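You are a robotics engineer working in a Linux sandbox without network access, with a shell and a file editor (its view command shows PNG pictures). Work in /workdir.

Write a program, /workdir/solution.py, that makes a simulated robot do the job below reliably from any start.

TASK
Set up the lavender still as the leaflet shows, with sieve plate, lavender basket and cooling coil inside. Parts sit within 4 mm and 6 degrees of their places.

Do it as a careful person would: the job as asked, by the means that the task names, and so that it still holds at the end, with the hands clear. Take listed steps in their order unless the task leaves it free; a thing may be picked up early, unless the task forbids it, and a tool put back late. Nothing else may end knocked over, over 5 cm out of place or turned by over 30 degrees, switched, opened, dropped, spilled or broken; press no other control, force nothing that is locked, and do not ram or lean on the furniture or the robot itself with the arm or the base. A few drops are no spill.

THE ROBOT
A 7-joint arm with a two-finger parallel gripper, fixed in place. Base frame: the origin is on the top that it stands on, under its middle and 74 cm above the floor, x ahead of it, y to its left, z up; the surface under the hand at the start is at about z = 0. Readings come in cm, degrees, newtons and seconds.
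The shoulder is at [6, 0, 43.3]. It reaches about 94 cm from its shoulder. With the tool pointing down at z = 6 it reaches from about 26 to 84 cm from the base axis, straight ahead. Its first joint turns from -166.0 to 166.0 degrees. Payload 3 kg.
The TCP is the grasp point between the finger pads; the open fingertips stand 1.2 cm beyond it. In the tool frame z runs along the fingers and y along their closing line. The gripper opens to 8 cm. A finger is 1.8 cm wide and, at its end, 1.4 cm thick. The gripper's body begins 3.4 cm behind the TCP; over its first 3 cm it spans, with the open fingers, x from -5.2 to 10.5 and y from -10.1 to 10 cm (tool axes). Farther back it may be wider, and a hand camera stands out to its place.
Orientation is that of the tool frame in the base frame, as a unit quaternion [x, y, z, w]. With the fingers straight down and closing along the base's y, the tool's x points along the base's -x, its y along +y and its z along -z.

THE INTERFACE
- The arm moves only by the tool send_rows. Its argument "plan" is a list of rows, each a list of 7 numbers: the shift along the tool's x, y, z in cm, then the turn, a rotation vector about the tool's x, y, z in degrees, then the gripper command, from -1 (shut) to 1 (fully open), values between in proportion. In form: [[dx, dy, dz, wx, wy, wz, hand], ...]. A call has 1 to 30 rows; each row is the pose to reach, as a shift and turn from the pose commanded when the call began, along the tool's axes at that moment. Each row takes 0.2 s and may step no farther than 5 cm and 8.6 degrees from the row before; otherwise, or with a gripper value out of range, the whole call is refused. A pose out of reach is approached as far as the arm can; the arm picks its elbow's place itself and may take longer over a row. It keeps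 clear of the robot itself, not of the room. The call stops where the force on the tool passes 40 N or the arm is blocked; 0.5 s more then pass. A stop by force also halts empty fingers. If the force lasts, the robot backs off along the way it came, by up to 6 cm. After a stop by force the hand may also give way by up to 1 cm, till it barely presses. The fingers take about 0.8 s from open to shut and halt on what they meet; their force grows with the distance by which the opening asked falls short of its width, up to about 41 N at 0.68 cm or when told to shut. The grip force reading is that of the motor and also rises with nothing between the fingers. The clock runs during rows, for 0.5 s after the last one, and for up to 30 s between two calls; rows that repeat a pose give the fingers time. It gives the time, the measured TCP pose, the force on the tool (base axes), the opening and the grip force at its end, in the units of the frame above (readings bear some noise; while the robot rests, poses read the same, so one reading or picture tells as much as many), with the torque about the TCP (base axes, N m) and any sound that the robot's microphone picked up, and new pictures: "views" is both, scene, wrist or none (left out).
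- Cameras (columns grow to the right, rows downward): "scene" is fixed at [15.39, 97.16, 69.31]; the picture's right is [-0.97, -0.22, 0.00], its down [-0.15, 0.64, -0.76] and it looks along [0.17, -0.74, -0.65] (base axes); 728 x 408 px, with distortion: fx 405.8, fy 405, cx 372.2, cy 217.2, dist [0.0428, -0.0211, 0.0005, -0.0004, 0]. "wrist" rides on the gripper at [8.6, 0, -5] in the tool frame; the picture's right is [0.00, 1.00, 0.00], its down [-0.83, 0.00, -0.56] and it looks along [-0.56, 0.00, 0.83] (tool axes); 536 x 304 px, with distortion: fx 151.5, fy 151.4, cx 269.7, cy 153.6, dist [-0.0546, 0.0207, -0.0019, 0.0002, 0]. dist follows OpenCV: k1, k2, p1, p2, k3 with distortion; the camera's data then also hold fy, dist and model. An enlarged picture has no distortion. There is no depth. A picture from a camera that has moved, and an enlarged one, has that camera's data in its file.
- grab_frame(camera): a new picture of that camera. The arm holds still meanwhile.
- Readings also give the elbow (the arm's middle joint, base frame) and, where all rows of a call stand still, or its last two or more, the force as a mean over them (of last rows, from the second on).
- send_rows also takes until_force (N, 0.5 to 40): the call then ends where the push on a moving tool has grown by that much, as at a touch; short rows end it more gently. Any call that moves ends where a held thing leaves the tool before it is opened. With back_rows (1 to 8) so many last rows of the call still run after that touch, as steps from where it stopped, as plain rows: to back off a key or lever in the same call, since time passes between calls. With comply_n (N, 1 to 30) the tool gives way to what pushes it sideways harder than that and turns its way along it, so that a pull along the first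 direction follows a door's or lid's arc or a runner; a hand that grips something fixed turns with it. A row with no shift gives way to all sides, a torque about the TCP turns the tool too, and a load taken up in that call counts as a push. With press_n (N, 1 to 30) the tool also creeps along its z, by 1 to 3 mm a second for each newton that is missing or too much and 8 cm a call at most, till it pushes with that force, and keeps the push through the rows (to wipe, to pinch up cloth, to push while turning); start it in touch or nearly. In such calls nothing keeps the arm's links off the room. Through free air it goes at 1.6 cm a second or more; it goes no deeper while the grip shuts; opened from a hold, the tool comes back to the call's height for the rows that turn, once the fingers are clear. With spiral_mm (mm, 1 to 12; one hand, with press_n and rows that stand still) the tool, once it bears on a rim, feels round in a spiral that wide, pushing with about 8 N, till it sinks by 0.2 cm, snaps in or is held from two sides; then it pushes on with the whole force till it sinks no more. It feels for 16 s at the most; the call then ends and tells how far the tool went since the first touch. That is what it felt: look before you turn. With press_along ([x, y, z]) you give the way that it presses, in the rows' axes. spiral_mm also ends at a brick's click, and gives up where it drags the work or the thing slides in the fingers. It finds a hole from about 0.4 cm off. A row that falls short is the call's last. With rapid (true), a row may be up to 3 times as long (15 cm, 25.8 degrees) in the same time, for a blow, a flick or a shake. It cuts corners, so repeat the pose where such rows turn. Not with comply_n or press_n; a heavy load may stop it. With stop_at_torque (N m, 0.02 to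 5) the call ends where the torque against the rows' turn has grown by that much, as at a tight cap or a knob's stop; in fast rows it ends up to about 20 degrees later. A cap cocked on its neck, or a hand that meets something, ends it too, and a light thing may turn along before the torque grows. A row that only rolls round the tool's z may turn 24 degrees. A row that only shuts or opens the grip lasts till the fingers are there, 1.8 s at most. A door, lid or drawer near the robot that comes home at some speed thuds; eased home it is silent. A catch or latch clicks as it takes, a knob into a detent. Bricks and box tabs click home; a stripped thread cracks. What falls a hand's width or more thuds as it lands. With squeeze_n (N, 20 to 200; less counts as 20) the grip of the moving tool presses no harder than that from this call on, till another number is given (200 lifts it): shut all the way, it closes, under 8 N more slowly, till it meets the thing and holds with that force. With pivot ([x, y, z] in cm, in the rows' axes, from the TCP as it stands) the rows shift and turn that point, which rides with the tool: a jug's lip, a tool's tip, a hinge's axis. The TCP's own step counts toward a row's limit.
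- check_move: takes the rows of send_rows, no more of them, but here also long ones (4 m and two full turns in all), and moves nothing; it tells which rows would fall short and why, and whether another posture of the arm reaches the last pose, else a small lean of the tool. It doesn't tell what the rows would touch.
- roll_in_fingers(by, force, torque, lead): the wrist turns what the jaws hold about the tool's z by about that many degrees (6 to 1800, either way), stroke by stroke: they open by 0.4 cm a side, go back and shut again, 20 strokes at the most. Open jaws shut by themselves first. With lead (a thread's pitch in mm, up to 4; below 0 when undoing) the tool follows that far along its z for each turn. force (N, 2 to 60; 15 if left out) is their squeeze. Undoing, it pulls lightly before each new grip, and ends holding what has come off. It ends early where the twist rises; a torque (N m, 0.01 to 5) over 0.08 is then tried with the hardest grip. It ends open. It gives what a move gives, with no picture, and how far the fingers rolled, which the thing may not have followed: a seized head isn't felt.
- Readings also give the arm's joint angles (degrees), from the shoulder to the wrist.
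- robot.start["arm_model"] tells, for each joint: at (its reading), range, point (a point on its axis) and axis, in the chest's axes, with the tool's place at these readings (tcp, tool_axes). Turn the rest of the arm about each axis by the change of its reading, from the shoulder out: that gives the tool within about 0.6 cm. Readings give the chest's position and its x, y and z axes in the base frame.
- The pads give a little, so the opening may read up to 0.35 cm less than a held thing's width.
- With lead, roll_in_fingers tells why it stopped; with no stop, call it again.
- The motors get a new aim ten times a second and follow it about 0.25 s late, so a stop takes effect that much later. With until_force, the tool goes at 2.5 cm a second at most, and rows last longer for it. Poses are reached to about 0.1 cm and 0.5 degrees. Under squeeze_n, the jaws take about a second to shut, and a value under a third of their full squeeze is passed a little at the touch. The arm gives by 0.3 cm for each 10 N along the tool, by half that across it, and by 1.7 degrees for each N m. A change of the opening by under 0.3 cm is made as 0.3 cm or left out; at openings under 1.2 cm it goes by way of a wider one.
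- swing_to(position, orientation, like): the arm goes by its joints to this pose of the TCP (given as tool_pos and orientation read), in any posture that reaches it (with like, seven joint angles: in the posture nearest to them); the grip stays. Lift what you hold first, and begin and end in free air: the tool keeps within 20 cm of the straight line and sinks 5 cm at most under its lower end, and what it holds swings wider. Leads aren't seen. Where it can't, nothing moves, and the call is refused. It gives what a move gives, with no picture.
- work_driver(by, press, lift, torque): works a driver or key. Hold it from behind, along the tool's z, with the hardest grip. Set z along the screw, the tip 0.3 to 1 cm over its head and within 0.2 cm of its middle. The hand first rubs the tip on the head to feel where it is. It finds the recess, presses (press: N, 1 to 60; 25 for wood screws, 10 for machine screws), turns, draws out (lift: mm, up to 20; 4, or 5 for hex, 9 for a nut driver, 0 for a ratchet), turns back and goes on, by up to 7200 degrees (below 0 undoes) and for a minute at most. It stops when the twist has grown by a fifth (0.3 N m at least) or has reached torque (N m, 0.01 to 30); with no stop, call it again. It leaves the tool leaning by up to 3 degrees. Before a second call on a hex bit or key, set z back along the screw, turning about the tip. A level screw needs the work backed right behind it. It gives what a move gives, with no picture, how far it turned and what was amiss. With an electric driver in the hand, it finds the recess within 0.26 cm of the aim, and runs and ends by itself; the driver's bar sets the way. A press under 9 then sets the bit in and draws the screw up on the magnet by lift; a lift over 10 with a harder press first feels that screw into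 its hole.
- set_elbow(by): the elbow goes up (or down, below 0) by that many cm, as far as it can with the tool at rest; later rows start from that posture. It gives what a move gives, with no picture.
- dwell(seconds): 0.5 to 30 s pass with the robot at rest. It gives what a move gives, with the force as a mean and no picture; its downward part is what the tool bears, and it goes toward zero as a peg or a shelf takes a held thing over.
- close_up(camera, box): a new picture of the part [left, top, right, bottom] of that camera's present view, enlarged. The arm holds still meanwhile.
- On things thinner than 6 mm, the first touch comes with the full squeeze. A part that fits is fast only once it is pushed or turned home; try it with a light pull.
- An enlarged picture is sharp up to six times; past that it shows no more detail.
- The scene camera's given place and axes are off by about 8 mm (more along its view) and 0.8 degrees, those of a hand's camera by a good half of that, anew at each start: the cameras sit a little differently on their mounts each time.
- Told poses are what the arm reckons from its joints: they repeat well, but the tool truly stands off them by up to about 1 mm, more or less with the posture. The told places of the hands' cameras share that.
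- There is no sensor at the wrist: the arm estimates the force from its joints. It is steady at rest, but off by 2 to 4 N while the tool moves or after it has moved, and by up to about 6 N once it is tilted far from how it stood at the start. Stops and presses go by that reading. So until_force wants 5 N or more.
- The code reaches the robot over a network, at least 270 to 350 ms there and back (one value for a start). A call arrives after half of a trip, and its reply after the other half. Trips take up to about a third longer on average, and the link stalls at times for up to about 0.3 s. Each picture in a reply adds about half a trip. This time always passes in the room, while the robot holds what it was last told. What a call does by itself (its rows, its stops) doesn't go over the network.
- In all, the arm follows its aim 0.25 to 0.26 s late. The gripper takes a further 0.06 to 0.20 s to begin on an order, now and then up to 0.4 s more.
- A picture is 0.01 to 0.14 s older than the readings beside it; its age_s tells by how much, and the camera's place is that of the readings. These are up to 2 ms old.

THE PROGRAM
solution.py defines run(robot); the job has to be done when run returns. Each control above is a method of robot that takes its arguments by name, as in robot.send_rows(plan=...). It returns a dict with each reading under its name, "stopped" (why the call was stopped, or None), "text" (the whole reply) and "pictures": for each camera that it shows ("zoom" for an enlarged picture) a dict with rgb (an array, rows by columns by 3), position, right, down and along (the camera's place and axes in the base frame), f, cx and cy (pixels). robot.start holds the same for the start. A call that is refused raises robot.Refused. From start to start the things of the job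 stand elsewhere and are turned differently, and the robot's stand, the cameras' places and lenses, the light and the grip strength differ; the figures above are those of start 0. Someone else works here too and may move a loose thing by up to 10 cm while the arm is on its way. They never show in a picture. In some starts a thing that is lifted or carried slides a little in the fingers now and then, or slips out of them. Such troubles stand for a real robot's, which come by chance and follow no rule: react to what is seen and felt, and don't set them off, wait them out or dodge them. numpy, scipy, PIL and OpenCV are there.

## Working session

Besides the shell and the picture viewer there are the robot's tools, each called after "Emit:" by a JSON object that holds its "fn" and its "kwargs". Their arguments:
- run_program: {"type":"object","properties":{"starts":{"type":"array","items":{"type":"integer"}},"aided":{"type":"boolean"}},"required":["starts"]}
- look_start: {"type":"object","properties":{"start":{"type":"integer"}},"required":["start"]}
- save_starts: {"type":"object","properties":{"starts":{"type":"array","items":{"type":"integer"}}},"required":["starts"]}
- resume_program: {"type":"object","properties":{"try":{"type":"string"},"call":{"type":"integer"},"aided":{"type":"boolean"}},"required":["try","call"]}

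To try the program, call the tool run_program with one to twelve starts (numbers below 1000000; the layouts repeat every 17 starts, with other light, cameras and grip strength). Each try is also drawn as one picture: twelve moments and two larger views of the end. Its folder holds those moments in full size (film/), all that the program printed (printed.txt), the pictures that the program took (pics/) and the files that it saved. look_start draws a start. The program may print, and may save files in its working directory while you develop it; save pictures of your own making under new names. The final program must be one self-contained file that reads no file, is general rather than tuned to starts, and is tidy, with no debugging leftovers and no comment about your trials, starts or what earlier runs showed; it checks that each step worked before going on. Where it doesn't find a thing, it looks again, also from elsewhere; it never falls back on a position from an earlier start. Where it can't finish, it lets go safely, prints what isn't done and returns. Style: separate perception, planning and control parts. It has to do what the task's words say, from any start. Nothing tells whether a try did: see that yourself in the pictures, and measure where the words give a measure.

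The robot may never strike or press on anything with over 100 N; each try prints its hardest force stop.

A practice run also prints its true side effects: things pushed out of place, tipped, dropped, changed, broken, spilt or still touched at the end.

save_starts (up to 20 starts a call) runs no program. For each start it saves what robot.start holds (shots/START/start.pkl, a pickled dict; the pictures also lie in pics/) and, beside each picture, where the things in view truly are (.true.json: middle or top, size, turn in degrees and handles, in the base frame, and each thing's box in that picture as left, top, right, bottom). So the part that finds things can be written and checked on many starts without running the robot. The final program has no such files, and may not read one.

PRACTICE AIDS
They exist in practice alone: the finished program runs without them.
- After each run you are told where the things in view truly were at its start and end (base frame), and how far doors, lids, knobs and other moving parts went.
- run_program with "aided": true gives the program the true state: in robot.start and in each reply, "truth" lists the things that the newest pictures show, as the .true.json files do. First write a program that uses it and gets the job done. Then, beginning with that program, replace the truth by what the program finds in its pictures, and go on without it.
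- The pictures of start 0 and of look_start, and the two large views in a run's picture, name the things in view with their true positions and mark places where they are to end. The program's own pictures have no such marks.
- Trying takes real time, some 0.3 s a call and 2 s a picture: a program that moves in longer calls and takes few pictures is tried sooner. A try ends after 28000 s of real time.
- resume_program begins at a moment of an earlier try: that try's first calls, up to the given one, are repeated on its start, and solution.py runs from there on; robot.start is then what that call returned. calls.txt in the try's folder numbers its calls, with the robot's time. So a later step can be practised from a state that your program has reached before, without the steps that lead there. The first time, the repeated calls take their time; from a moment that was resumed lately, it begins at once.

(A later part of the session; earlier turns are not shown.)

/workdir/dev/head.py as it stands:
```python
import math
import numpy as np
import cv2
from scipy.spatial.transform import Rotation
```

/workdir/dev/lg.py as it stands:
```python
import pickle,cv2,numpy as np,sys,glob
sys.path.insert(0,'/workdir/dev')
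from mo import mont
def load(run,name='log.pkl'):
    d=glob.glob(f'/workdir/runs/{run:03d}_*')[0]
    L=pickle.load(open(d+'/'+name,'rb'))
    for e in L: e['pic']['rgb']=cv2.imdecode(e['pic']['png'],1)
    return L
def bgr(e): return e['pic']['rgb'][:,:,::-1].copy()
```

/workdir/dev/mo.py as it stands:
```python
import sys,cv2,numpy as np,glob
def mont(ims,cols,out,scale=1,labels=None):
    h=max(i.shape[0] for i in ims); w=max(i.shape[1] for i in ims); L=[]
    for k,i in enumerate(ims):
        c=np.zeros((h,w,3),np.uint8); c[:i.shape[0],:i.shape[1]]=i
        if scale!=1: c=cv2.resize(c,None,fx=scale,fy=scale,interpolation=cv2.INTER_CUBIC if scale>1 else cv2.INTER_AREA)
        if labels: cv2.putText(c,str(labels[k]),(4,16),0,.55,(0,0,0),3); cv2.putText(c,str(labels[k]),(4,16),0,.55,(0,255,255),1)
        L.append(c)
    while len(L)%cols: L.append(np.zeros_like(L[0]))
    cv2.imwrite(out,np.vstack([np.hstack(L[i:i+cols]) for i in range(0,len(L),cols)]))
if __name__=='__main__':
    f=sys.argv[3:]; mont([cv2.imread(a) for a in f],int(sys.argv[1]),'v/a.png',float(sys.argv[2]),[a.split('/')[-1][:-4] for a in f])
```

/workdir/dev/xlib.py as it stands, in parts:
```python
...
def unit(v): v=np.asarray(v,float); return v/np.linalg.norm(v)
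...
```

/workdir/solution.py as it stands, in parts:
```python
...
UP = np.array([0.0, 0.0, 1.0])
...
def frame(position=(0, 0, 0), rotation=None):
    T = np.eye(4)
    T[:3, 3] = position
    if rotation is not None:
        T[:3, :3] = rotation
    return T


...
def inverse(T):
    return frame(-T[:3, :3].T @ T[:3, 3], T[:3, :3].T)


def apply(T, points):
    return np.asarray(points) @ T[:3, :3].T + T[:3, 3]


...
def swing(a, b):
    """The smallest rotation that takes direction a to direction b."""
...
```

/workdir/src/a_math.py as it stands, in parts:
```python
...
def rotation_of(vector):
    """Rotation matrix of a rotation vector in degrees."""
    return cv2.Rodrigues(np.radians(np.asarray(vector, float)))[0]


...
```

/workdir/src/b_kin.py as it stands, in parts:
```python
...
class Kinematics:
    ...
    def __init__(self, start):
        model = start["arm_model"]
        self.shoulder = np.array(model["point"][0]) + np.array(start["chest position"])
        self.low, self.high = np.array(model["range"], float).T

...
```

View /workdir/v/a0.png

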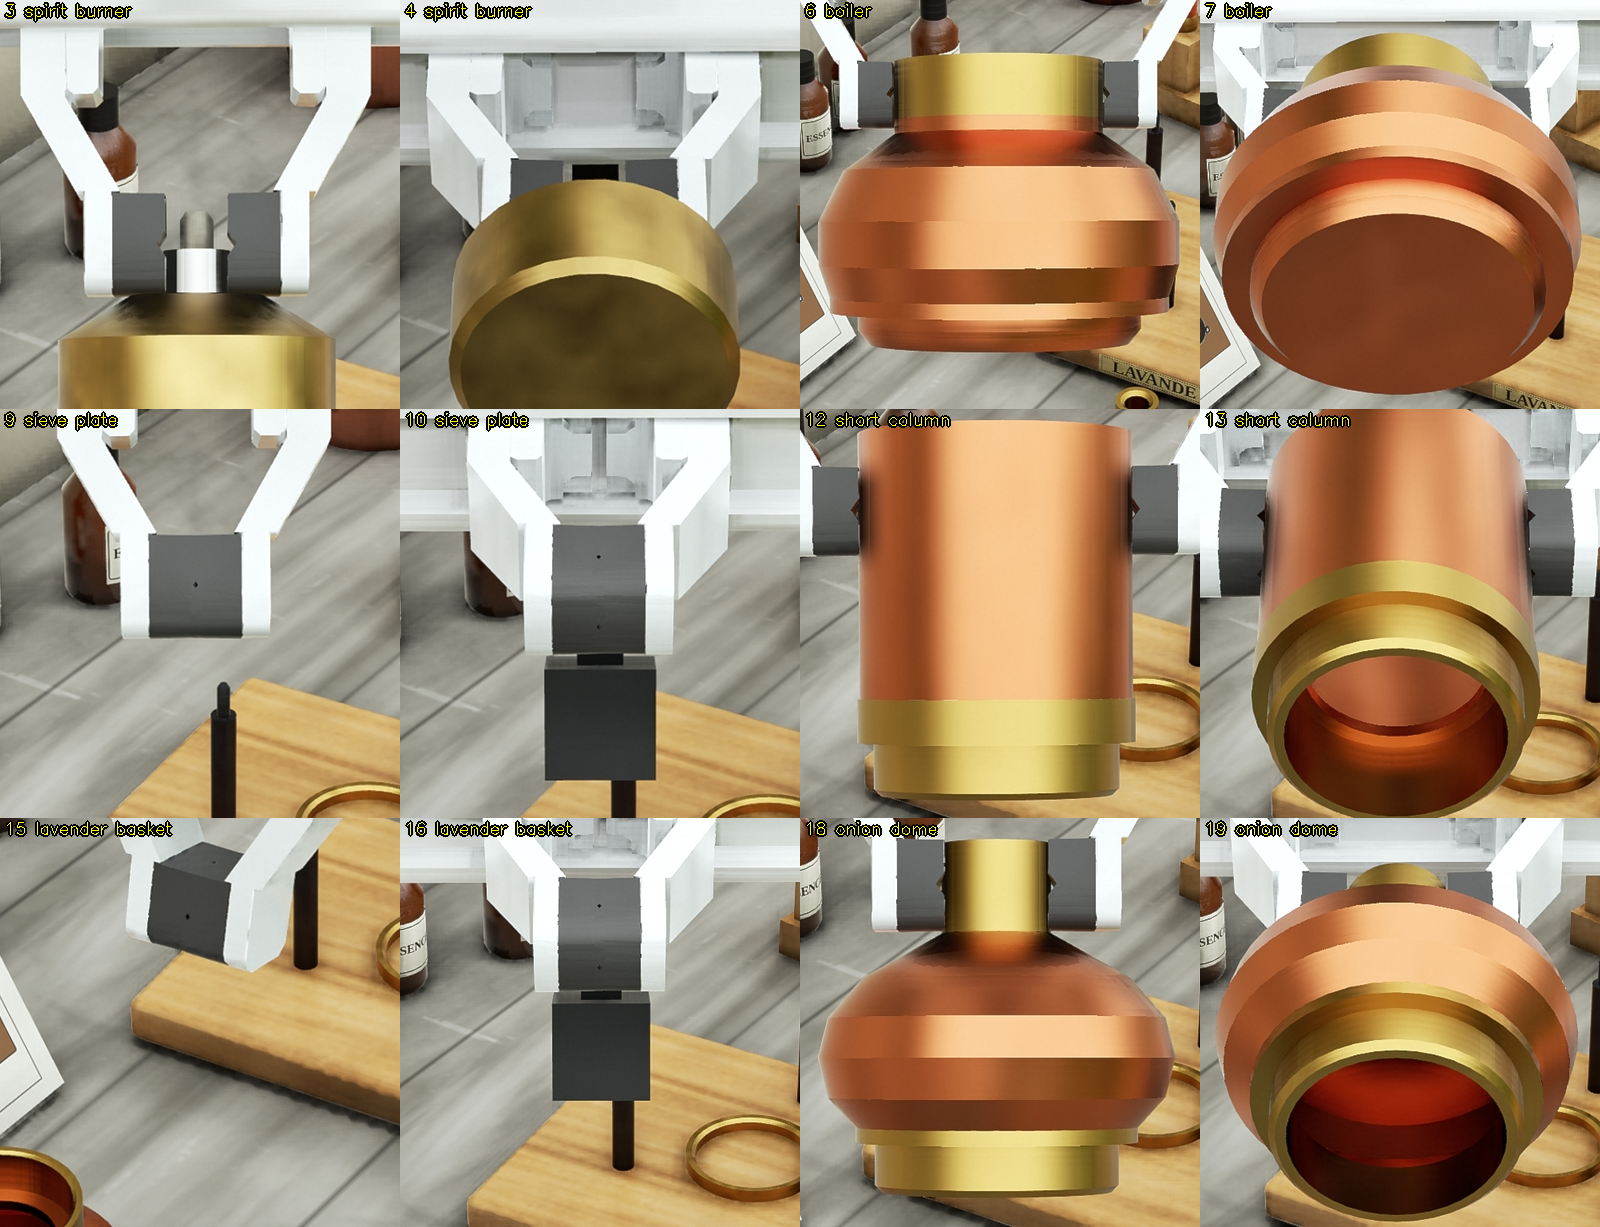

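View /workdir/v/a1.png

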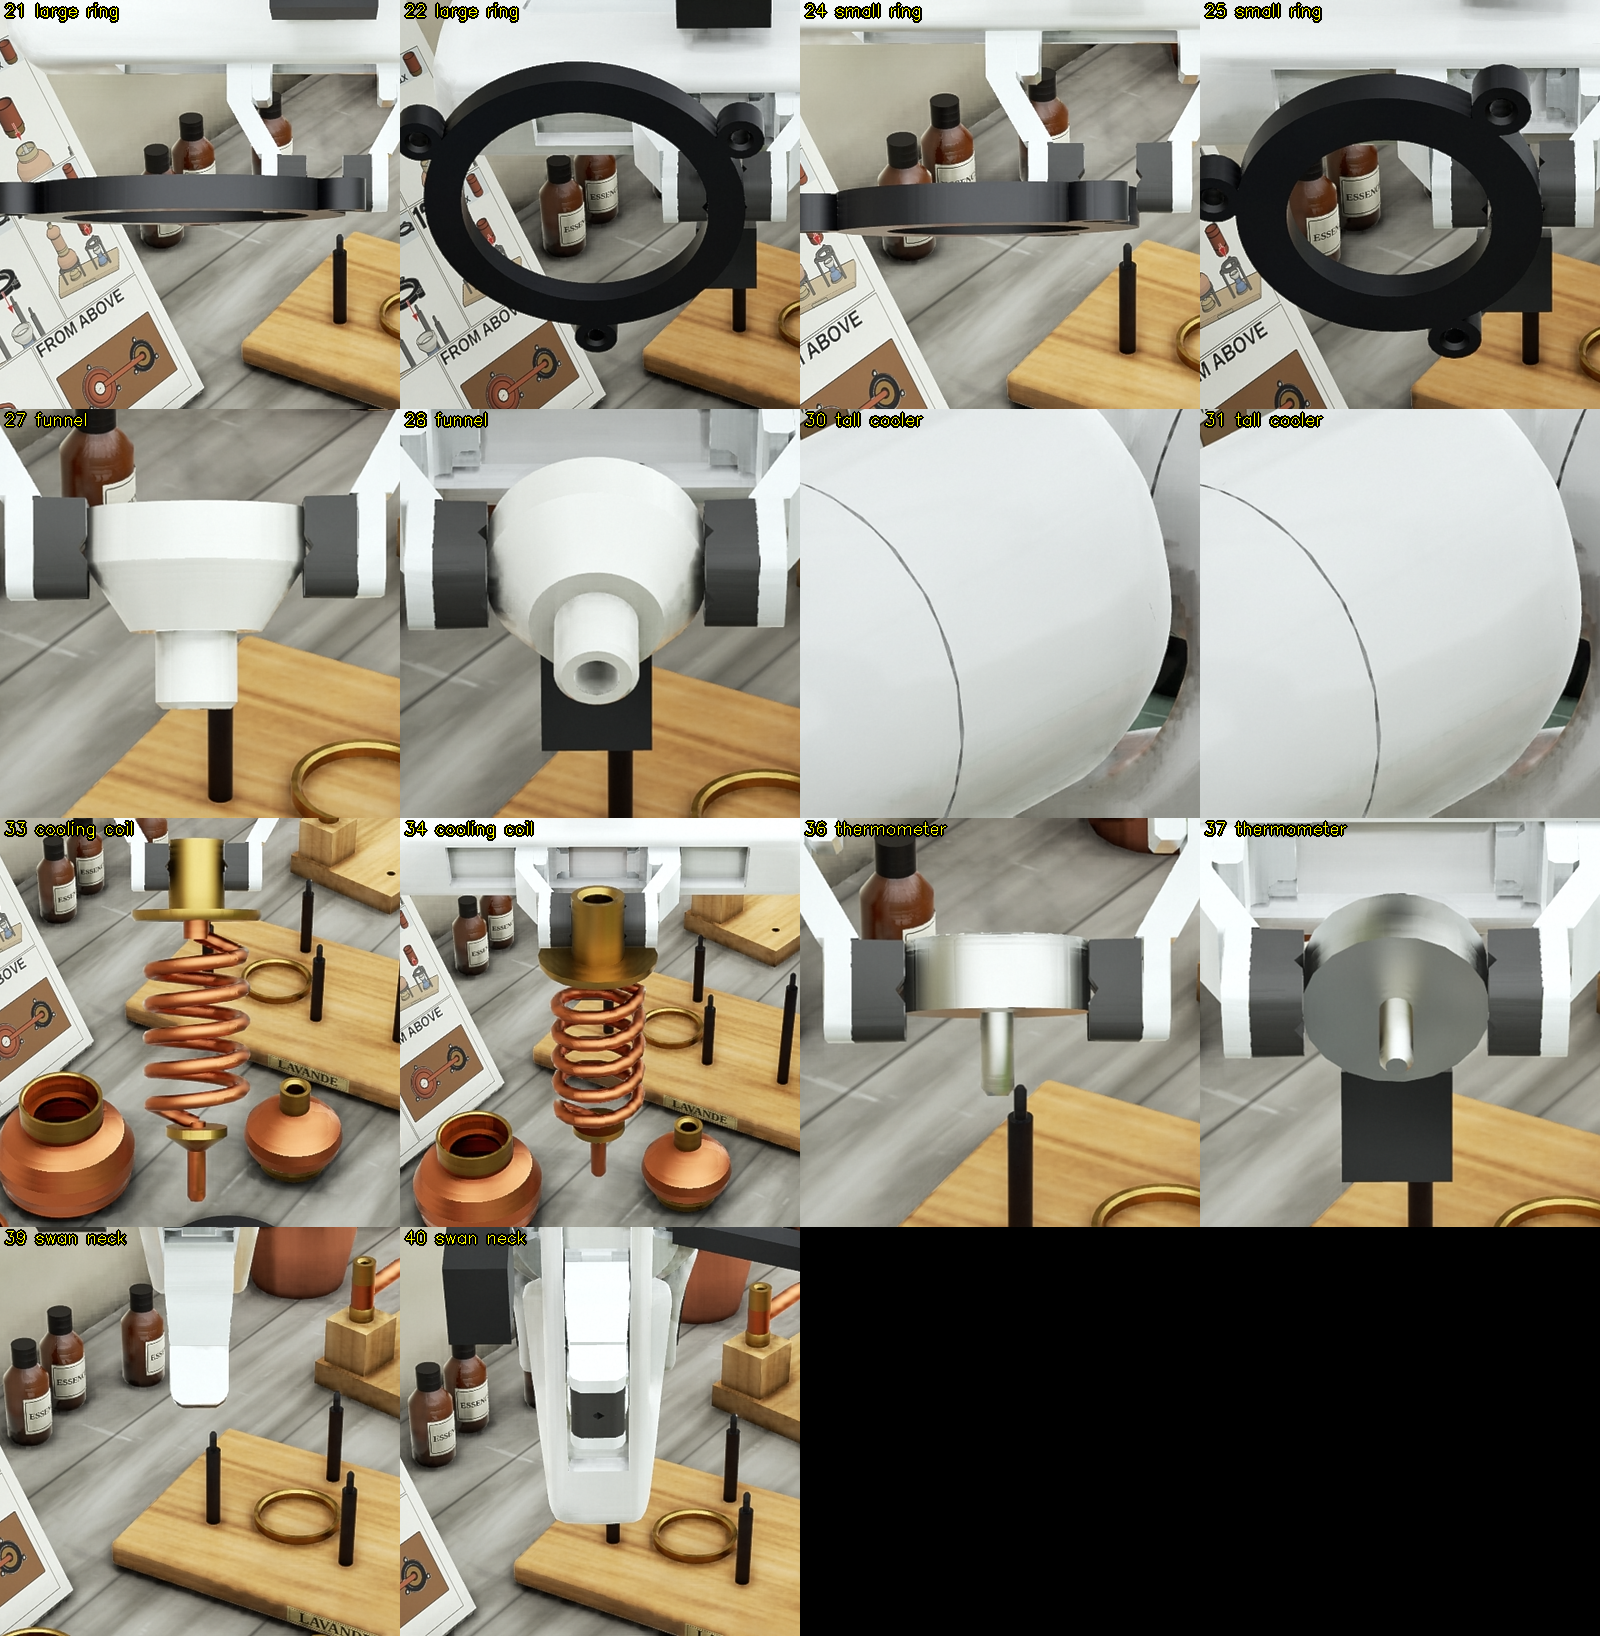

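View /workdir/v/a2.png

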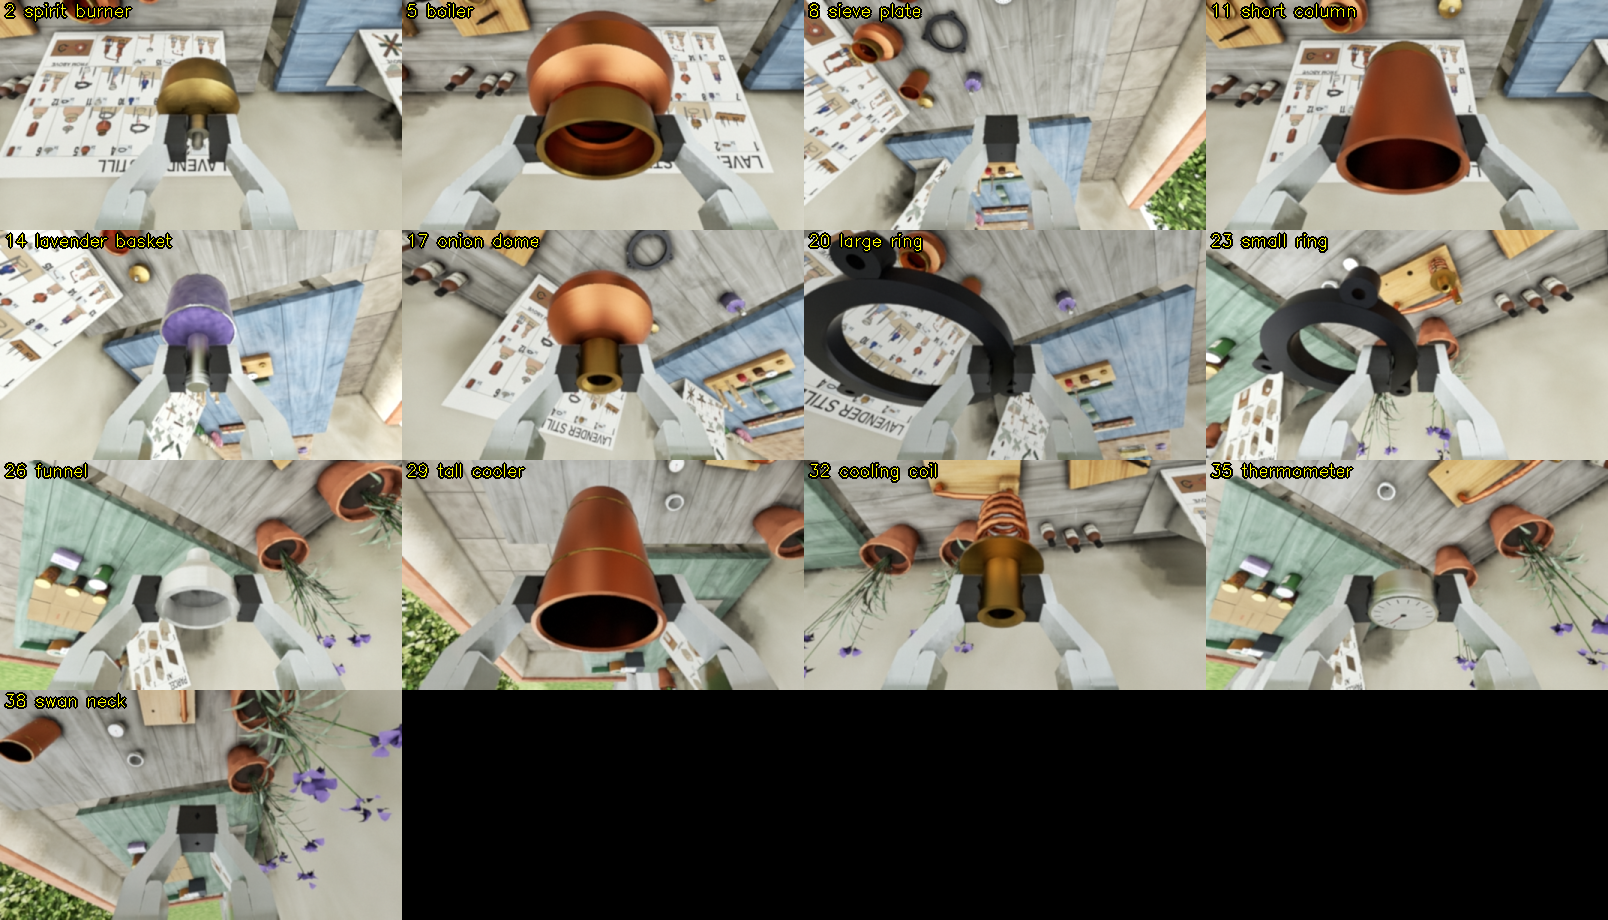

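```bash
cd /workdir
cat > src/c_shapes.py <<'E'
# ======================================================================
# Shapes: they give their edges, stop rays and tell distances
# ======================================================================

TABLE, COPPER, BRASS, STEEL, WHITE, IRON, PURPLE, BLUE, WOOD, CLAY, GLASS, HAND = range(12)


class Lathe:
    """A turned shape. The outline runs out along the bottom, up the outside and down the inside,
    as (radius, height) pairs; a material among them holds from the next pair on."""

    def __init__(self, *outline, at=None, rims=True):
        corners, materials, material = [], [], None
        for item in outline:
            if isinstance(item, tuple):
                corners.append(item)
                materials.append(material)
            else:
                material = item
        self.at = np.eye(4) if at is None else at
        self.rims = rims
        self.start = np.array(corners, float)
        self.step = np.roll(self.start, -1, axis=0) - self.start
        self.materials = np.array(materials)
        real = self.start[:, 0] + np.abs(self.step[:, 0]) > 0
        self.start, self.step, self.materials = self.start[real], self.step[real], self.materials[real]
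        self.length = np.linalg.norm(self.step, axis=1)
        self.normal = self.step[:, ::-1] * [1, -1] / self.length[:, None]
        radii, heights = np.array(corners, float).T
        self.middle = apply(self.at, [0, 0, (heights.min() + heights.max()) / 2])
        self.reach = math.hypot(radii.max(), np.ptp(heights) / 2)

    def edges(self, eye, spacing):
        """Points on the rims and the outline as seen from `eye`, their tangents, and directions off the surface."""
        out, bearing = math.hypot(eye[0], eye[1]), math.atan2(eye[1], eye[0])
        rows = []
        for k, ((r, z), normal) in enumerate(zip(self.start, self.normal)):
            if self.rims and r > 0:
                a = np.linspace(0, 2 * np.pi, max(8, int(2 * np.pi * r / spacing)), endpoint=False)
                sight = np.stack([out * np.cos(a - bearing) - r, np.full(len(a), eye[2] - z)], axis=1)
                before = self.normal[k - 1]
                faces, faced = sight @ normal > 0, sight @ before > 0
                marked = normal @ before < 0.88 or self.materials[k] != self.materials[k - 1]
                convex = self.step[k] @ before < 0
                a = a[(faces & faced & marked) | ((faces != faced) & convex)]
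                rows.append(self._ring(a, (r, z), None, unit(normal + before)))
            if normal[0] > 0.05 and out > 1e-6:
                cosine = (r - normal[1] * (eye[2] - z) / normal[0]) / out
                count = int(self.length[k] / spacing + 0.5)
                if abs(cosine) < 1 and count:
                    line = self.start[k] + np.outer((np.arange(count) + 0.5) / count, self.step[k])
                    for side in (-1, 1):
                        a = np.full(count, bearing + side * math.acos(cosine))
                        rows.append(self._ring(a, line.T, unit(self.step[k]), normal))
        return np.concatenate(rows) if rows else np.zeros((0, 3, 3))

    @staticmethod
    def _ring(a, place, direction, off):
        def spun(rz):
            return np.stack([rz[0] * np.cos(a), rz[0] * np.sin(a), rz[1] + 0 * a], axis=1)
        tangent = np.stack([-np.sin(a), np.cos(a), 0 * a], axis=1) if direction is None else spun(direction)
        return np.stack([spun(place), tangent, spun(off)], axis=1)

    def cast(self, origins, rays):
        """Where each ray first meets the shape, in ray lengths, and the material there."""
        (r0, z0), (dr, dz) = self.start.T, self.step.T
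        a = np.sum(rays[:, :2] ** 2, axis=1)[:, None]
        b = np.sum(rays[:, :2] * origins[:, :2], axis=1)[:, None]
        c = np.sum(origins[:, :2] ** 2, axis=1)[:, None]
        height = origins[:, 2:] - z0
        l0, l1 = dr * height + dz * r0, dr * rays[:, 2:]
        best = np.full(l0.shape, np.inf)
        with np.errstate(invalid="ignore", divide="ignore"):
            root = np.abs(dz) * np.sqrt(dz ** 2 * (b * b - a * c) + a * l0 ** 2 - 2 * b * l0 * l1 + c * l1 ** 2 + 1e-12)
            square, half = dz ** 2 * a - l1 ** 2, l0 * l1 - dz ** 2 * b
            for t in ((half + root) / square, (half - root) / square):
                r, z = np.sqrt(np.abs(a * t * t + 2 * b * t + c)) - r0, height + t * rays[:, 2:]
                share = (r * dr + z * dz) / self.length ** 2
                hit = (t > 0) & (t < best) & (share >= 0) & (share <= 1) & (np.abs(r * dz - z * dr) < 1e-3)
                best = np.where(hit, t, best)
        first = best.argmin(axis=1)
        return best[np.arange(len(best)), first], self.materials[first]

    def distance(self, points):
        """Distance from the surface, negative within the material."""
        r = np.hypot(points[:, 0], points[:, 1])[:, None] - self.start[:, 0]
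        z = points[:, 2:] - self.start[:, 1]
        dr, dz = self.step.T
        share = np.clip((r * dr + z * dz) / self.length ** 2, 0, 1)
        distance = np.hypot(r - share * dr, z - share * dz).min(axis=1)
        crossings = ((z < 0) != (z < dz)) & ((r * dz - z * dr) * dz < 0)
        return np.where(crossings.sum(axis=1) % 2 == 1, -distance, distance)

    def surface(self, spacing):
        rings = []
        for start, step, length in zip(self.start, self.step, self.length):
            count = math.ceil(length / spacing)
            for r, z in start + np.outer(np.arange(count) / count, step):
                a = np.linspace(0, 2 * np.pi, math.ceil(2 * np.pi * r / spacing) + 1, endpoint=False)
                rings.append(np.stack([r * np.cos(a), r * np.sin(a), z + 0 * a], axis=1))
        return np.concatenate(rings)


def tube(material, radius, a, b):
    length = np.linalg.norm(np.subtract(b, a))
    return Lathe(material, (0, 0), (radius, 0), (radius, length), (0, length),
                 at=frame(a, swing(UP, np.subtract(b, a))), rims=False)


class Box:
    def __init__(self, material, x, y, z, at=None):
        low, high = np.sort([x, y, z], axis=1).T
        self.material, self.half = material, (high - low) / 2
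        self.at = (np.eye(4) if at is None else at) @ frame((low + high) / 2)
        self.middle, self.reach = self.at[:3, 3], np.linalg.norm(self.half)

    def edges(self, eye, spacing):
        rows = []
        for k in range(3):
            count = max(1, int(2 * self.half[k] / spacing))
            along = np.eye(3)[k]
            for signs in ((1, 1), (1, -1), (-1, 1), (-1, -1)):
                off = np.insert(np.array(signs, float), k, 0)
                line = off * self.half + np.outer((np.arange(count) + 0.5) / count * 2 - 1, along * self.half)
                if np.any((eye - line[0]) * off > 0):
                    rows.append(np.stack([line, along + 0 * line, unit(off) + 0 * line], axis=1))
        return np.concatenate(rows) if rows else np.zeros((0, 3, 3))

    def cast(self, origins, rays):
        with np.errstate(divide="ignore", invalid="ignore"):
            a, b = (-self.half - origins) / rays, (self.half - origins) / rays
        enter, leave = np.minimum(a, b).max(axis=1), np.maximum(a, b).min(axis=1)
        return np.where((enter < leave) & (leave > 0), np.maximum(enter, 0), np.inf), np.full(len(rays), self.material)

    def distance(self, points):
        beyond = np.abs(points) - self.half
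        return np.linalg.norm(np.maximum(beyond, 0), axis=1) + np.minimum(beyond.max(axis=1), 0)

    def surface(self, spacing):
        axes = [np.linspace(-h, h, math.ceil(2 * h / spacing) + 1) for h in self.half]
        faces = [np.meshgrid(*[axis[[0, -1]] if k == flat else axis for k, axis in enumerate(axes)]) for flat in range(3)]
        return np.concatenate([np.stack(face, axis=-1).reshape(-1, 3) for face in faces])


class Body:
    """Shapes that are fixed to each other."""

    def __init__(self, *shapes):
        self.shapes = shapes
        self._surfaces = {}
        low = np.min([s.middle - s.reach for s in shapes], axis=0)
        high = np.max([s.middle + s.reach for s in shapes], axis=0)
        self.middle = (low + high) / 2
        self.reach = max(np.linalg.norm(s.middle - self.middle) + s.reach for s in shapes)

    def edges(self, eye, spacing):
        """The edge points that the body itself does not hide from `eye`, and their tangents."""
        rows = []
        for shape in self.shapes:
            found = shape.edges(apply(inverse(shape.at), eye), spacing) @ shape.at[:3, :3].T
            found[:, 0] += shape.at[:3, 3]
            rows.append(found)
        points, tangents, off = np.concatenate(rows).transpose(1, 0, 2)
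        lifted = points + 0.02 * off
        seen = self.cast(lifted, eye - lifted)[0] > 1
        return points[seen], tangents[seen]

    def cast(self, origins, rays):
        origins = np.broadcast_to(origins, rays.shape)
        first, material = np.full(len(rays), np.inf), np.full(len(rays), -1)
        directions = unit(rays)
        for shape in self.shapes:
            offset = shape.middle - origins
            aside = np.sum(offset ** 2, axis=1) - np.sum(offset * directions, axis=1) ** 2
            near = np.flatnonzero(aside < shape.reach ** 2)
            if len(near):
                t, what = shape.cast(apply(inverse(shape.at), origins[near]), rays[near] @ shape.at[:3, :3])
                closer = t < first[near]
                first[near[closer]], material[near[closer]] = t[closer], what[closer]
        return first, material

    def clearance(self, points, limit):
        """The distance of the nearest of the points, but no more than `limit`."""
        points = points[np.sum((points - self.middle) ** 2, axis=1) < (self.reach + limit) ** 2]
        for shape in self.shapes:
            near = points[np.sum((points - shape.middle) ** 2, axis=1) < (shape.reach + max(limit, 0)) ** 2]
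            if len(near):
                limit = min(limit, shape.distance(apply(inverse(shape.at), near)).min())
        return limit

    def surface(self, spacing):
        if spacing not in self._surfaces:
            self._surfaces[spacing] = np.concatenate([apply(s.at, s.surface(spacing)) for s in self.shapes])
        return self._surfaces[spacing]


E
cat > dev/rect.py <<'E'
import sys; sys.path.insert(0,'/workdir/dev')
from lg import *; from kk import *
def camT(p): return frame(p['position'],np.array([p['right'],p['down'],p['along']]).T)
def rect(e,O,U,V,ur,vr,s,grid=True,C=None):
    p=e['pic']; C=camT(p) if C is None else C
    u=np.arange(ur[0],ur[1],1/s); v=np.arange(vr[1],vr[0],-1/s)
    P=O+u[None,:,None]*U+v[:,None,None]*V
    q=apply(inverse(C),P); x=q[...,0]/q[...,2]*p['f']+p['cx']; y=q[...,1]/q[...,2]*p['f']+p['cy']
    im=cv2.remap(bgr(e),x.astype('f4'),y.astype('f4'),cv2.INTER_CUBIC)
    if grid:
        o=im.copy()
        for a in np.arange(np.ceil(ur[0]*2)/2,ur[1],.5):
            X=int(round((a-ur[0])*s)); cv2.line(o,(X,0),(X,o.shape[0]),(255,255,0) if a%1==0 else (255,0,0),1)
            if a%1==0: cv2.putText(im,'%d'%a,(X+2,12),0,.45,(0,0,255),1)
        for a in np.arange(np.ceil(vr[0]*2)/2,vr[1],.5):
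            Y=int(round((vr[1]-a)*s)); cv2.line(o,(0,Y),(o.shape[1],Y),(255,255,0) if a%1==0 else (255,0,0),1)
            if a%1==0: cv2.putText(im,'%d'%a,(2,Y-2),0,.45,(0,0,255),1)
        im=cv2.addWeighted(im,.7,o,.3,0)
    return im
E
python3 - <<'E'
import sys; sys.path.insert(0,'dev')
from rect import *
L=load(6)
# (index, pixel of axis top in the picture crop, height)
S=[(6,(999-800+164,60),7.8,(-5.2,0.3)),(18,(997-800+164,842-818),7.0,(-3.9,.3)),(27,(196+164,505-409),3.6,(-2.3,.3)),(36,(997-800+164,940-1227+409),2.8,(-2,.3)),(33,(196+164,839-818),14,(-2.9,2.9))]
ims=[]
for i,px,h,ur in S:
    e=L[i]; p=e['pic']; C=camT(p); d=apply(inverse(C),e['p'])[2]
    top=apply(C,[(px[0]-p['cx'])/p['f']*d,(px[1]-p['cy'])/p['f']*d,d])
    V=-e['R'][:,2]; U=unit(np.cross(top-C[:3,3],V))
    if i==33: V=unit(np.cross(U,top-C[:3,3]))
    s=100 if h<9 else 58
    ims.append(rect(e,top-V*h,U,V,ur,(-.3,8.1) if h<9 else (-.3,14.2),s))
H=max(i.shape[0] for i in ims)
cv2.imwrite('v/a.png',np.hstack([np.pad(i,((0,H-i.shape[0]),(0,4),(0,0))) for i in ims]))
E
```

```text
(no output)
```

View /workdir/v/a.png

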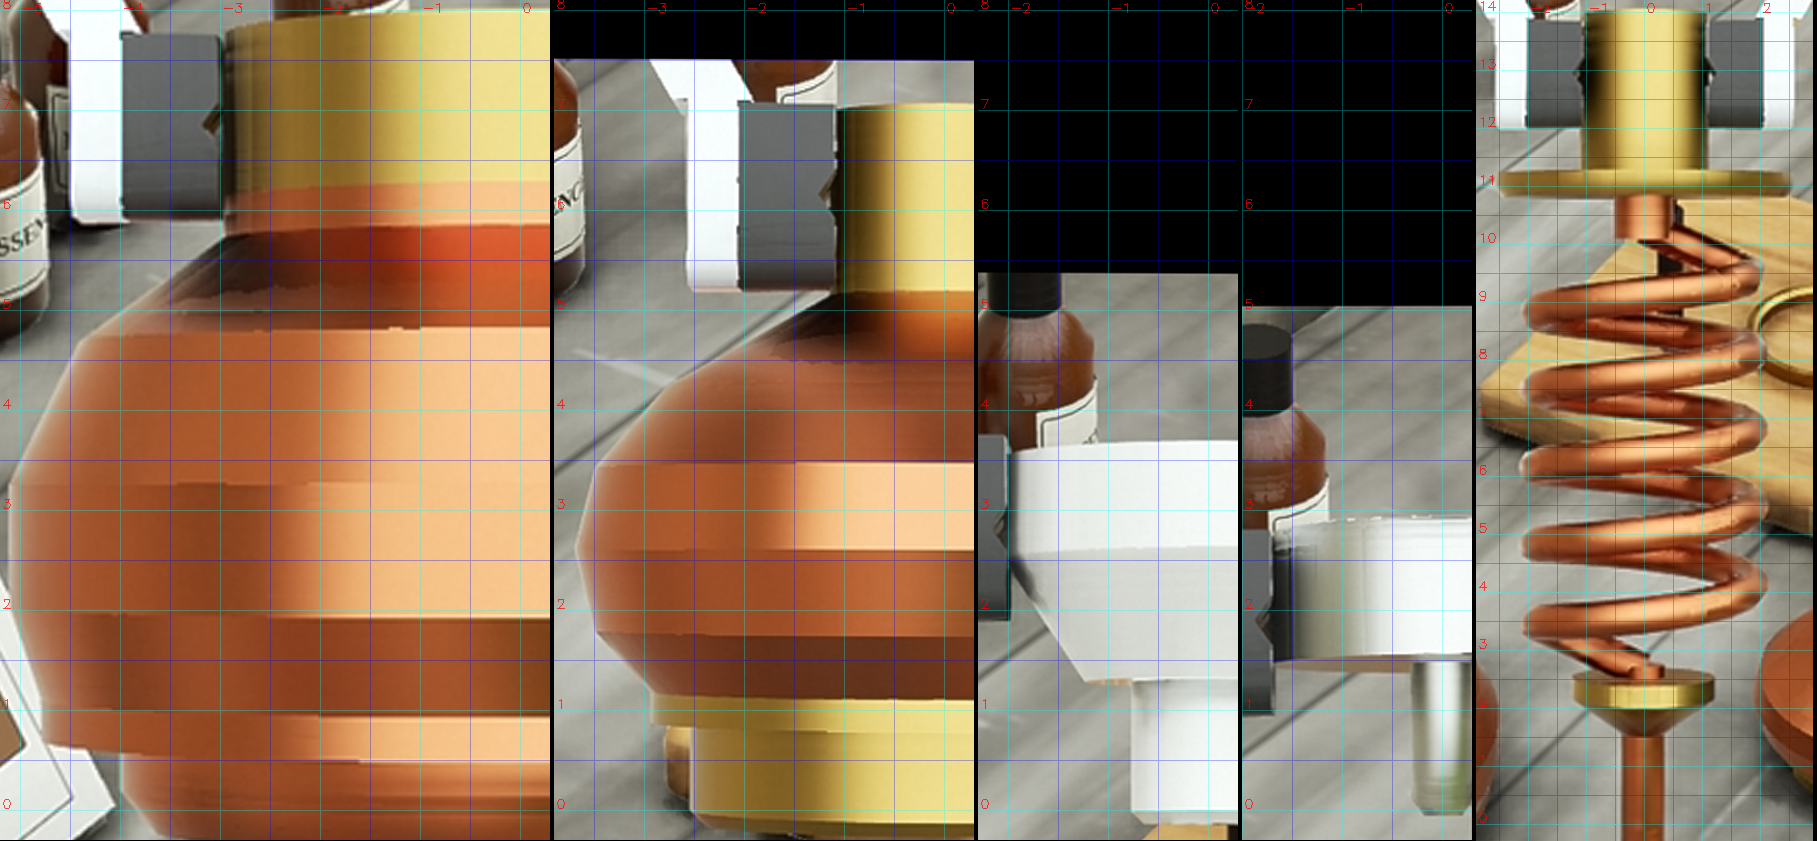

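```bash
cd /workdir; cat > src/e_fit.py <<'E'
# ======================================================================
# Perception: fitting shapes to the edges in pictures
# ======================================================================

class View:
    """An undistorted picture with the camera pose that came with it."""

    def __init__(self, picture, tool=None, opening=None):
        self.rgb = np.asarray(picture["rgb"])
        self.image = cv2.GaussianBlur(self.rgb.astype(np.float32), (0, 0), 0.8)
        u, _, v = np.linalg.svd(np.array([picture["right"], picture["down"], picture["along"]], float).T)
        self.told = frame(picture["position"], u @ v)
        self.camera = self.told
        self.f, self.centre = float(picture["f"]), np.array([picture["cx"], picture["cy"]], float)
        self.size = np.array(self.rgb.shape[1::-1])
        self.tool, self.opening = tool, opening

    def project(self, seen):
        """Pixels of points that are given in the camera's frame."""
        return self.f * seen[..., :2] / np.maximum(seen[..., 2:], 0.1) + self.centre

    def pixels(self, points):
        return self.project(apply(inverse(self.camera), points))

    def within(self, pixels, border=0):
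        return np.all((pixels >= border) & (pixels <= self.size - 1 - border), axis=-1)

    def rays(self, pixels):
        flat = (np.asarray(pixels, float) - self.centre) / self.f
        return np.concatenate([flat, np.ones(flat.shape[:-1] + (1,))], axis=-1) @ self.camera[:3, :3].T

    def sample(self, pixels, layer=None):
        """Interpolated values at a two-dimensional array of pixels."""
        layer = self.image if layer is None else layer
        return cv2.remap(layer, pixels.astype(np.float32), None, cv2.INTER_LINEAR, borderMode=cv2.BORDER_REPLICATE)


class Outline:
    """The edges that a body would show in a view; `screens` are (body, pose) pairs that may hide them."""

    def __init__(self, view, camera, body, pose, screens=(), spacing=4.0):
        self.view = view
        eye = apply(inverse(pose), camera[:3, 3])
        step = spacing * max(np.linalg.norm(eye - body.middle) - body.reach / 3, 3.0) / view.f
        points, tangents = body.edges(eye, step)
        relative = inverse(camera) @ pose
        seen = apply(relative, points)
        keep = np.flatnonzero((seen[:, 2] > 1) & view.within(view.project(seen), 3))
        for screen, at in screens:
            own, lens = apply(inverse(at) @ pose, points[keep]), apply(inverse(at), camera[:3, 3])
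            keep = keep[screen.cast(own + 0.03 * unit(lens - own), lens - own)[0] > 1]
        self.points = points[keep]
        self.pixels = view.project(seen[keep])
        along = view.project(apply(relative, self.points + 0.01 * tangents[keep])) - self.pixels
        self.normals = unit(along)[:, ::-1] * [1, -1]

    def profiles(self, span):
        """The strength of the picture's edges across the outline, from -span to span pixels."""
        across = np.arange(-span - 1, span + 2)[None, :, None] * self.normals[:, None]
        along = self.normals[:, None, ::-1] * [1.5, -1.5]
        strip = sum(self.view.sample(self.pixels[:, None] + across + k * along) for k in (-1, 0, 1)) / 3
        change = np.linalg.norm(strip[:, 2:] - strip[:, :-2], axis=2)
        return change / (0.5 + strip[:, 1:-1].mean(axis=2) / 255)

    def match(self, span):
        """Find the picture's edge beside each point; sets `offsets`, `targets` and `weights`."""
        self.offsets, self.weights = np.zeros(len(self.points)), np.zeros(len(self.points))
        if len(self.points):
            strength = self.profiles(span + 1)
            left, mid, right = strength[:, :-2], strength[:, 1:-1], strength[:, 2:]
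            steps = np.arange(-span, span + 1)
            merit = np.where((mid >= left) & (mid > right), mid / (mid + EDGE_CONTRAST), 0)
            best = np.arange(len(mid)), np.argmax(merit * np.exp(-(steps / (1.2 * span)) ** 2), axis=1)
            curve = np.minimum(left[best] - 2 * mid[best] + right[best], -1e-6)
            self.offsets = steps[best[1]] + np.clip(0.5 * (left[best] - right[best]) / curve, -0.5, 0.5)
            self.weights = np.clip(2 * merit[best] - 0.3, 0, 1)
        self.targets = self.pixels + self.offsets[:, None] * self.normals
        return self

    def misses(self, relative):
        """How far the points lie from their edges if the body stands at `relative` to the camera."""
        return np.sum((self.view.project(apply(relative, self.points)) - self.targets) * self.normals, axis=1)

    def support(self, tolerance=1.3):
        """For each point, how well an edge of the picture bears it out."""
        return np.minimum(self.weights * 2, 1) * (np.abs(self.offsets) < tolerance)


EDGE_CONTRAST = 22.0


def fit_edges(sightings, slack, spans=(10, 6, 4, 3, 2), spacing=4.0):
    """Adjust parameters, which start at zero, until outlines lie on their pictures' edges.

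    `sightings(parameters)` lists (view, camera pose, body, body pose, screens); `slack` tells how far
    each parameter is expected to be off. Gives the parameters and the last outlines."""
    slack = np.asarray(slack, float)
    values = np.zeros(len(slack))

    def outlines_at(span):
        return [Outline(*sighting, spacing=spacing).match(span) for sighting in sightings(values)]

    for span in spans:
        outlines = outlines_at(span)

        def misses(trial):
            return np.concatenate([o.misses(inverse(s[1]) @ s[3]) for o, s in zip(outlines, sightings(trial))])

        miss = misses(values)
        slopes = np.stack([(misses(values + step) - miss) / 1e-3 for step in np.eye(len(slack)) * 1e-3], axis=1)
        trust = np.concatenate([o.weights for o in outlines]) / 4
        change = np.zeros(len(slack))
        for scale in np.geomspace(span, max(span / 5, 0.5), 6):
            weights = trust / (1 + ((miss + slopes @ change) / scale) ** 2) ** 2
            normal = slopes.T @ (slopes * weights[:, None]) + np.diag(slack ** -2)
            change = -np.linalg.solve(normal, slopes.T @ (weights * miss) + values / slack ** 2)
        values = values + change
    return values, outlines_at(2)


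def nudged(pose, values, about=(0, 0, 0)):
    """The pose shifted and turned, along the outer axes, about one of its own points."""
    pivot = apply(pose, about)
    return frame(pivot + values[:3], rotation_of(values[3:6])) @ frame(-pivot) @ pose


def support_of(outlines):
    support = np.concatenate([o.support() for o in outlines])
    return float(support.mean()) if len(support) > 15 else 0.0


E
cat > dev/m0.py <<'E'
PROF={
'spirit burner':[BRASS,(0,0),(2.3,0),(2.5,.2),(2.5,2.2),STEEL,(.6,3.0),(.6,3.8),WHITE,(.3,3.8),(.3,4.4),(.2,4.5),(0,4.5)],
'boiler':[COPPER,(0,0),(3.55,0),(3.85,.4),(3.85,.8),(4.65,.8),(4.65,1.2),(5,2.2),(5,3.3),(4.3,4.8),(2.9,5.8),BRASS,(2.92,6.2),(2.92,7.8),(2.72,7.8),COPPER,(2.62,7.6),(2.62,6.2),(2.05,6.2),(2.05,5.6),(3,4),(3,.4),(0,.4)],
'sieve plate':[STEEL,(0,0),(2.5,0),(2.5,.3),(.6,.3),(.6,2.3),(.5,2.4),(0,2.4)],
'short column':[BRASS,(2.3,0),(2.42,0),(2.55,.15),(2.55,1),(2.9,1),COPPER,(2.88,1.8),(2.85,7.5),(2.7,7.5),(2.62,7.3),(2.62,2),(2,2),(2,1.7),(2.3,1.7)],
'lavender basket':[PURPLE,(0,0),(2.25,0),STEEL,(2.25,3.8),(2.35,3.9),(2.3,4),PURPLE,(2.2,4),STEEL,(.6,4),(.6,7),(.5,7.1),(0,7.1)],
'onion dome':[BRASS,(2.3,0),(2.42,0),(2.55,.15),(2.55,1),(2.9,1),COPPER,(2.9,1.3),(3.45,1.9),(3.6,2.7),(3.45,3.5),(2.7,4.3),BRASS,(1.08,5.1),(1.08,7),(.8,7),COPPER,(.6,6.7),(.6,4.5),(2.3,3)],
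'blue flask':[BLUE,(0,0),(2,0),(2.2,.2),(2.2,2.8),(1.15,4),(1.15,5.2),(.9,5.2),(.82,5),(.82,3.5),(0,3.5)],
'funnel':[WHITE,(.4,0),(.68,0),(.75,.1),(.75,1.4),(1.2,1.4),(2,2.6),(2,3.6),(1.65,3.6),(1.65,2.7),(.4,1.6)],
'tall cooler':[COPPER,(.4,0),(2.2,0),(2.35,.2),(2.35,.8),(2.85,.8),BRASS,(2.85,2.3),COPPER,(2.85,2.5),BRASS,(2.85,7.9),COPPER,(2.85,8.1),(2.85,10),(2.7,10),(2.6,9.8),(2.6,1.2),(.4,1.2)],
'thermometer':[STEEL,(0,0),(.2,0),(.3,.1),(.3,1.5),(1.7,1.5),(1.7,2.7),WHITE,(1.6,2.8),(0,2.8)],
'cooling coil':[COPPER,(0,0),(.25,0),(.35,.1),BRASS,(.35,2.1),(1.2,2.6),(1.2,2.9),(.01,2.9),(.01,11),(2.5,11),(2.5,11.3),(1.08,11.3),(1.08,14),(.8,14),(.6,13.7),(.6,12),(0,12)],
'large ring':[IRON,(3.95,0),(5.15,0),(5.15,1),(4.05,1),(3.95,.9)],
'small ring':[IRON,(2.4,0),(3.85,0),(3.85,1),(2.5,1),(2.4,.9)],
}
E
cat > dev/common.py <<'E'
import sys,pickle,time,json; sys.path.insert(0,'/workdir/dev')
exec(open('/workdir/dev/head.py').read())
for _f in ('a_math','b_kin','c_shapes','e_fit'): exec(open(f'/workdir/src/{_f}.py').read())
from lg import load,bgr,mont
np.set_printoptions(precision=2,suppress=True,linewidth=170)
def overlay(view,outs,s=2,crop=True):
    im=cv2.resize(view.rgb[:,:,::-1],None,fx=s,fy=s,interpolation=cv2.INTER_CUBIC)
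    for o in outs:
        for p,k in zip(o.pixels,o.support()):
            x,y=((p+.5)*s-.5).round().astype(int); im[max(y-(s>1),0):y+1,max(x-(s>1),0):x+1]=(0,255,0) if k>.3 else (255,0,255)
    return im
def mkview(e): return View(e['pic'],frame(e['p'],e['R']),e['w'])
def truthof(L):
    T={}
    for e in L:
        for t in e['truth'] or []: T.setdefault(t['name'],t)
    return T
E
cat > dev/f1.py <<'E'
exec(open('/workdir/dev/common.py').read()); exec(open('/workdir/dev/m0.py').read())
L=load(5); T=truthof(L)
V=[(e['tag'],mkview(e)) for e in L if e['cam']=='zoom' and e['tag'] in PROF]
B={n:Body(Lathe(*p)) for n,p in PROF.items()}
names=list(PROF)
def sight(x,free=False):
    M=nudged(np.eye(4),x[:6]); out=[]
    for n,v in V:
        c=np.array([*T[n]['centre'][:2],0.]); 
        if free: c[:2]+=x[6+2*names.index(n):8+2*names.index(n)]
        out.append((v,v.told@M,B[n],frame(c),()))
    return out
t=time.time()
x,o=fit_edges(sight,[.5]*3+[.5]*3,spans=(30,24,16,12,8,6,4,3)); print(x,time.time()-t,support_of(o))
x0=np.r_[x,np.zeros(2*len(names))]
x,o=fit_edges(lambda d:sight(x0+d,True),[.5]*6+[.03]*2*len(names),spans=(6,4,3,2)); x+=x0; print(x,support_of(o))
pickle.dump((x,names),open('/workdir/dev/f1.pkl','wb'))
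S=list(zip(V,o))
for k in range(2): mont([overlay(v,[q],1)[:,88:448] for (n,v),q in S[k*15:k*15+15]],5,f'v/a{k}.png',1,[n+' %.2f'%support_of([q]) for (n,v),q in S[k*15:k*15+15]])
E
python3 dev/f1.py
```

```text
[ 0.17 -0.12  0.85 -0.35 -0.02  0.31] 0.848257303237915 0.38732898235321045
[ 0.19 -0.07  0.89 -0.32 -0.07  0.26  0.04  0.03 -0.01  0.08 -0.    0.16  0.05  0.07  0.03  0.04  0.05  0.14  0.04  0.04 -0.06  0.16 -0.08  0.06  0.03 -0.    0.   -0.02
 -0.02  0.   -0.01  0.01] 0.5215886831283569
```

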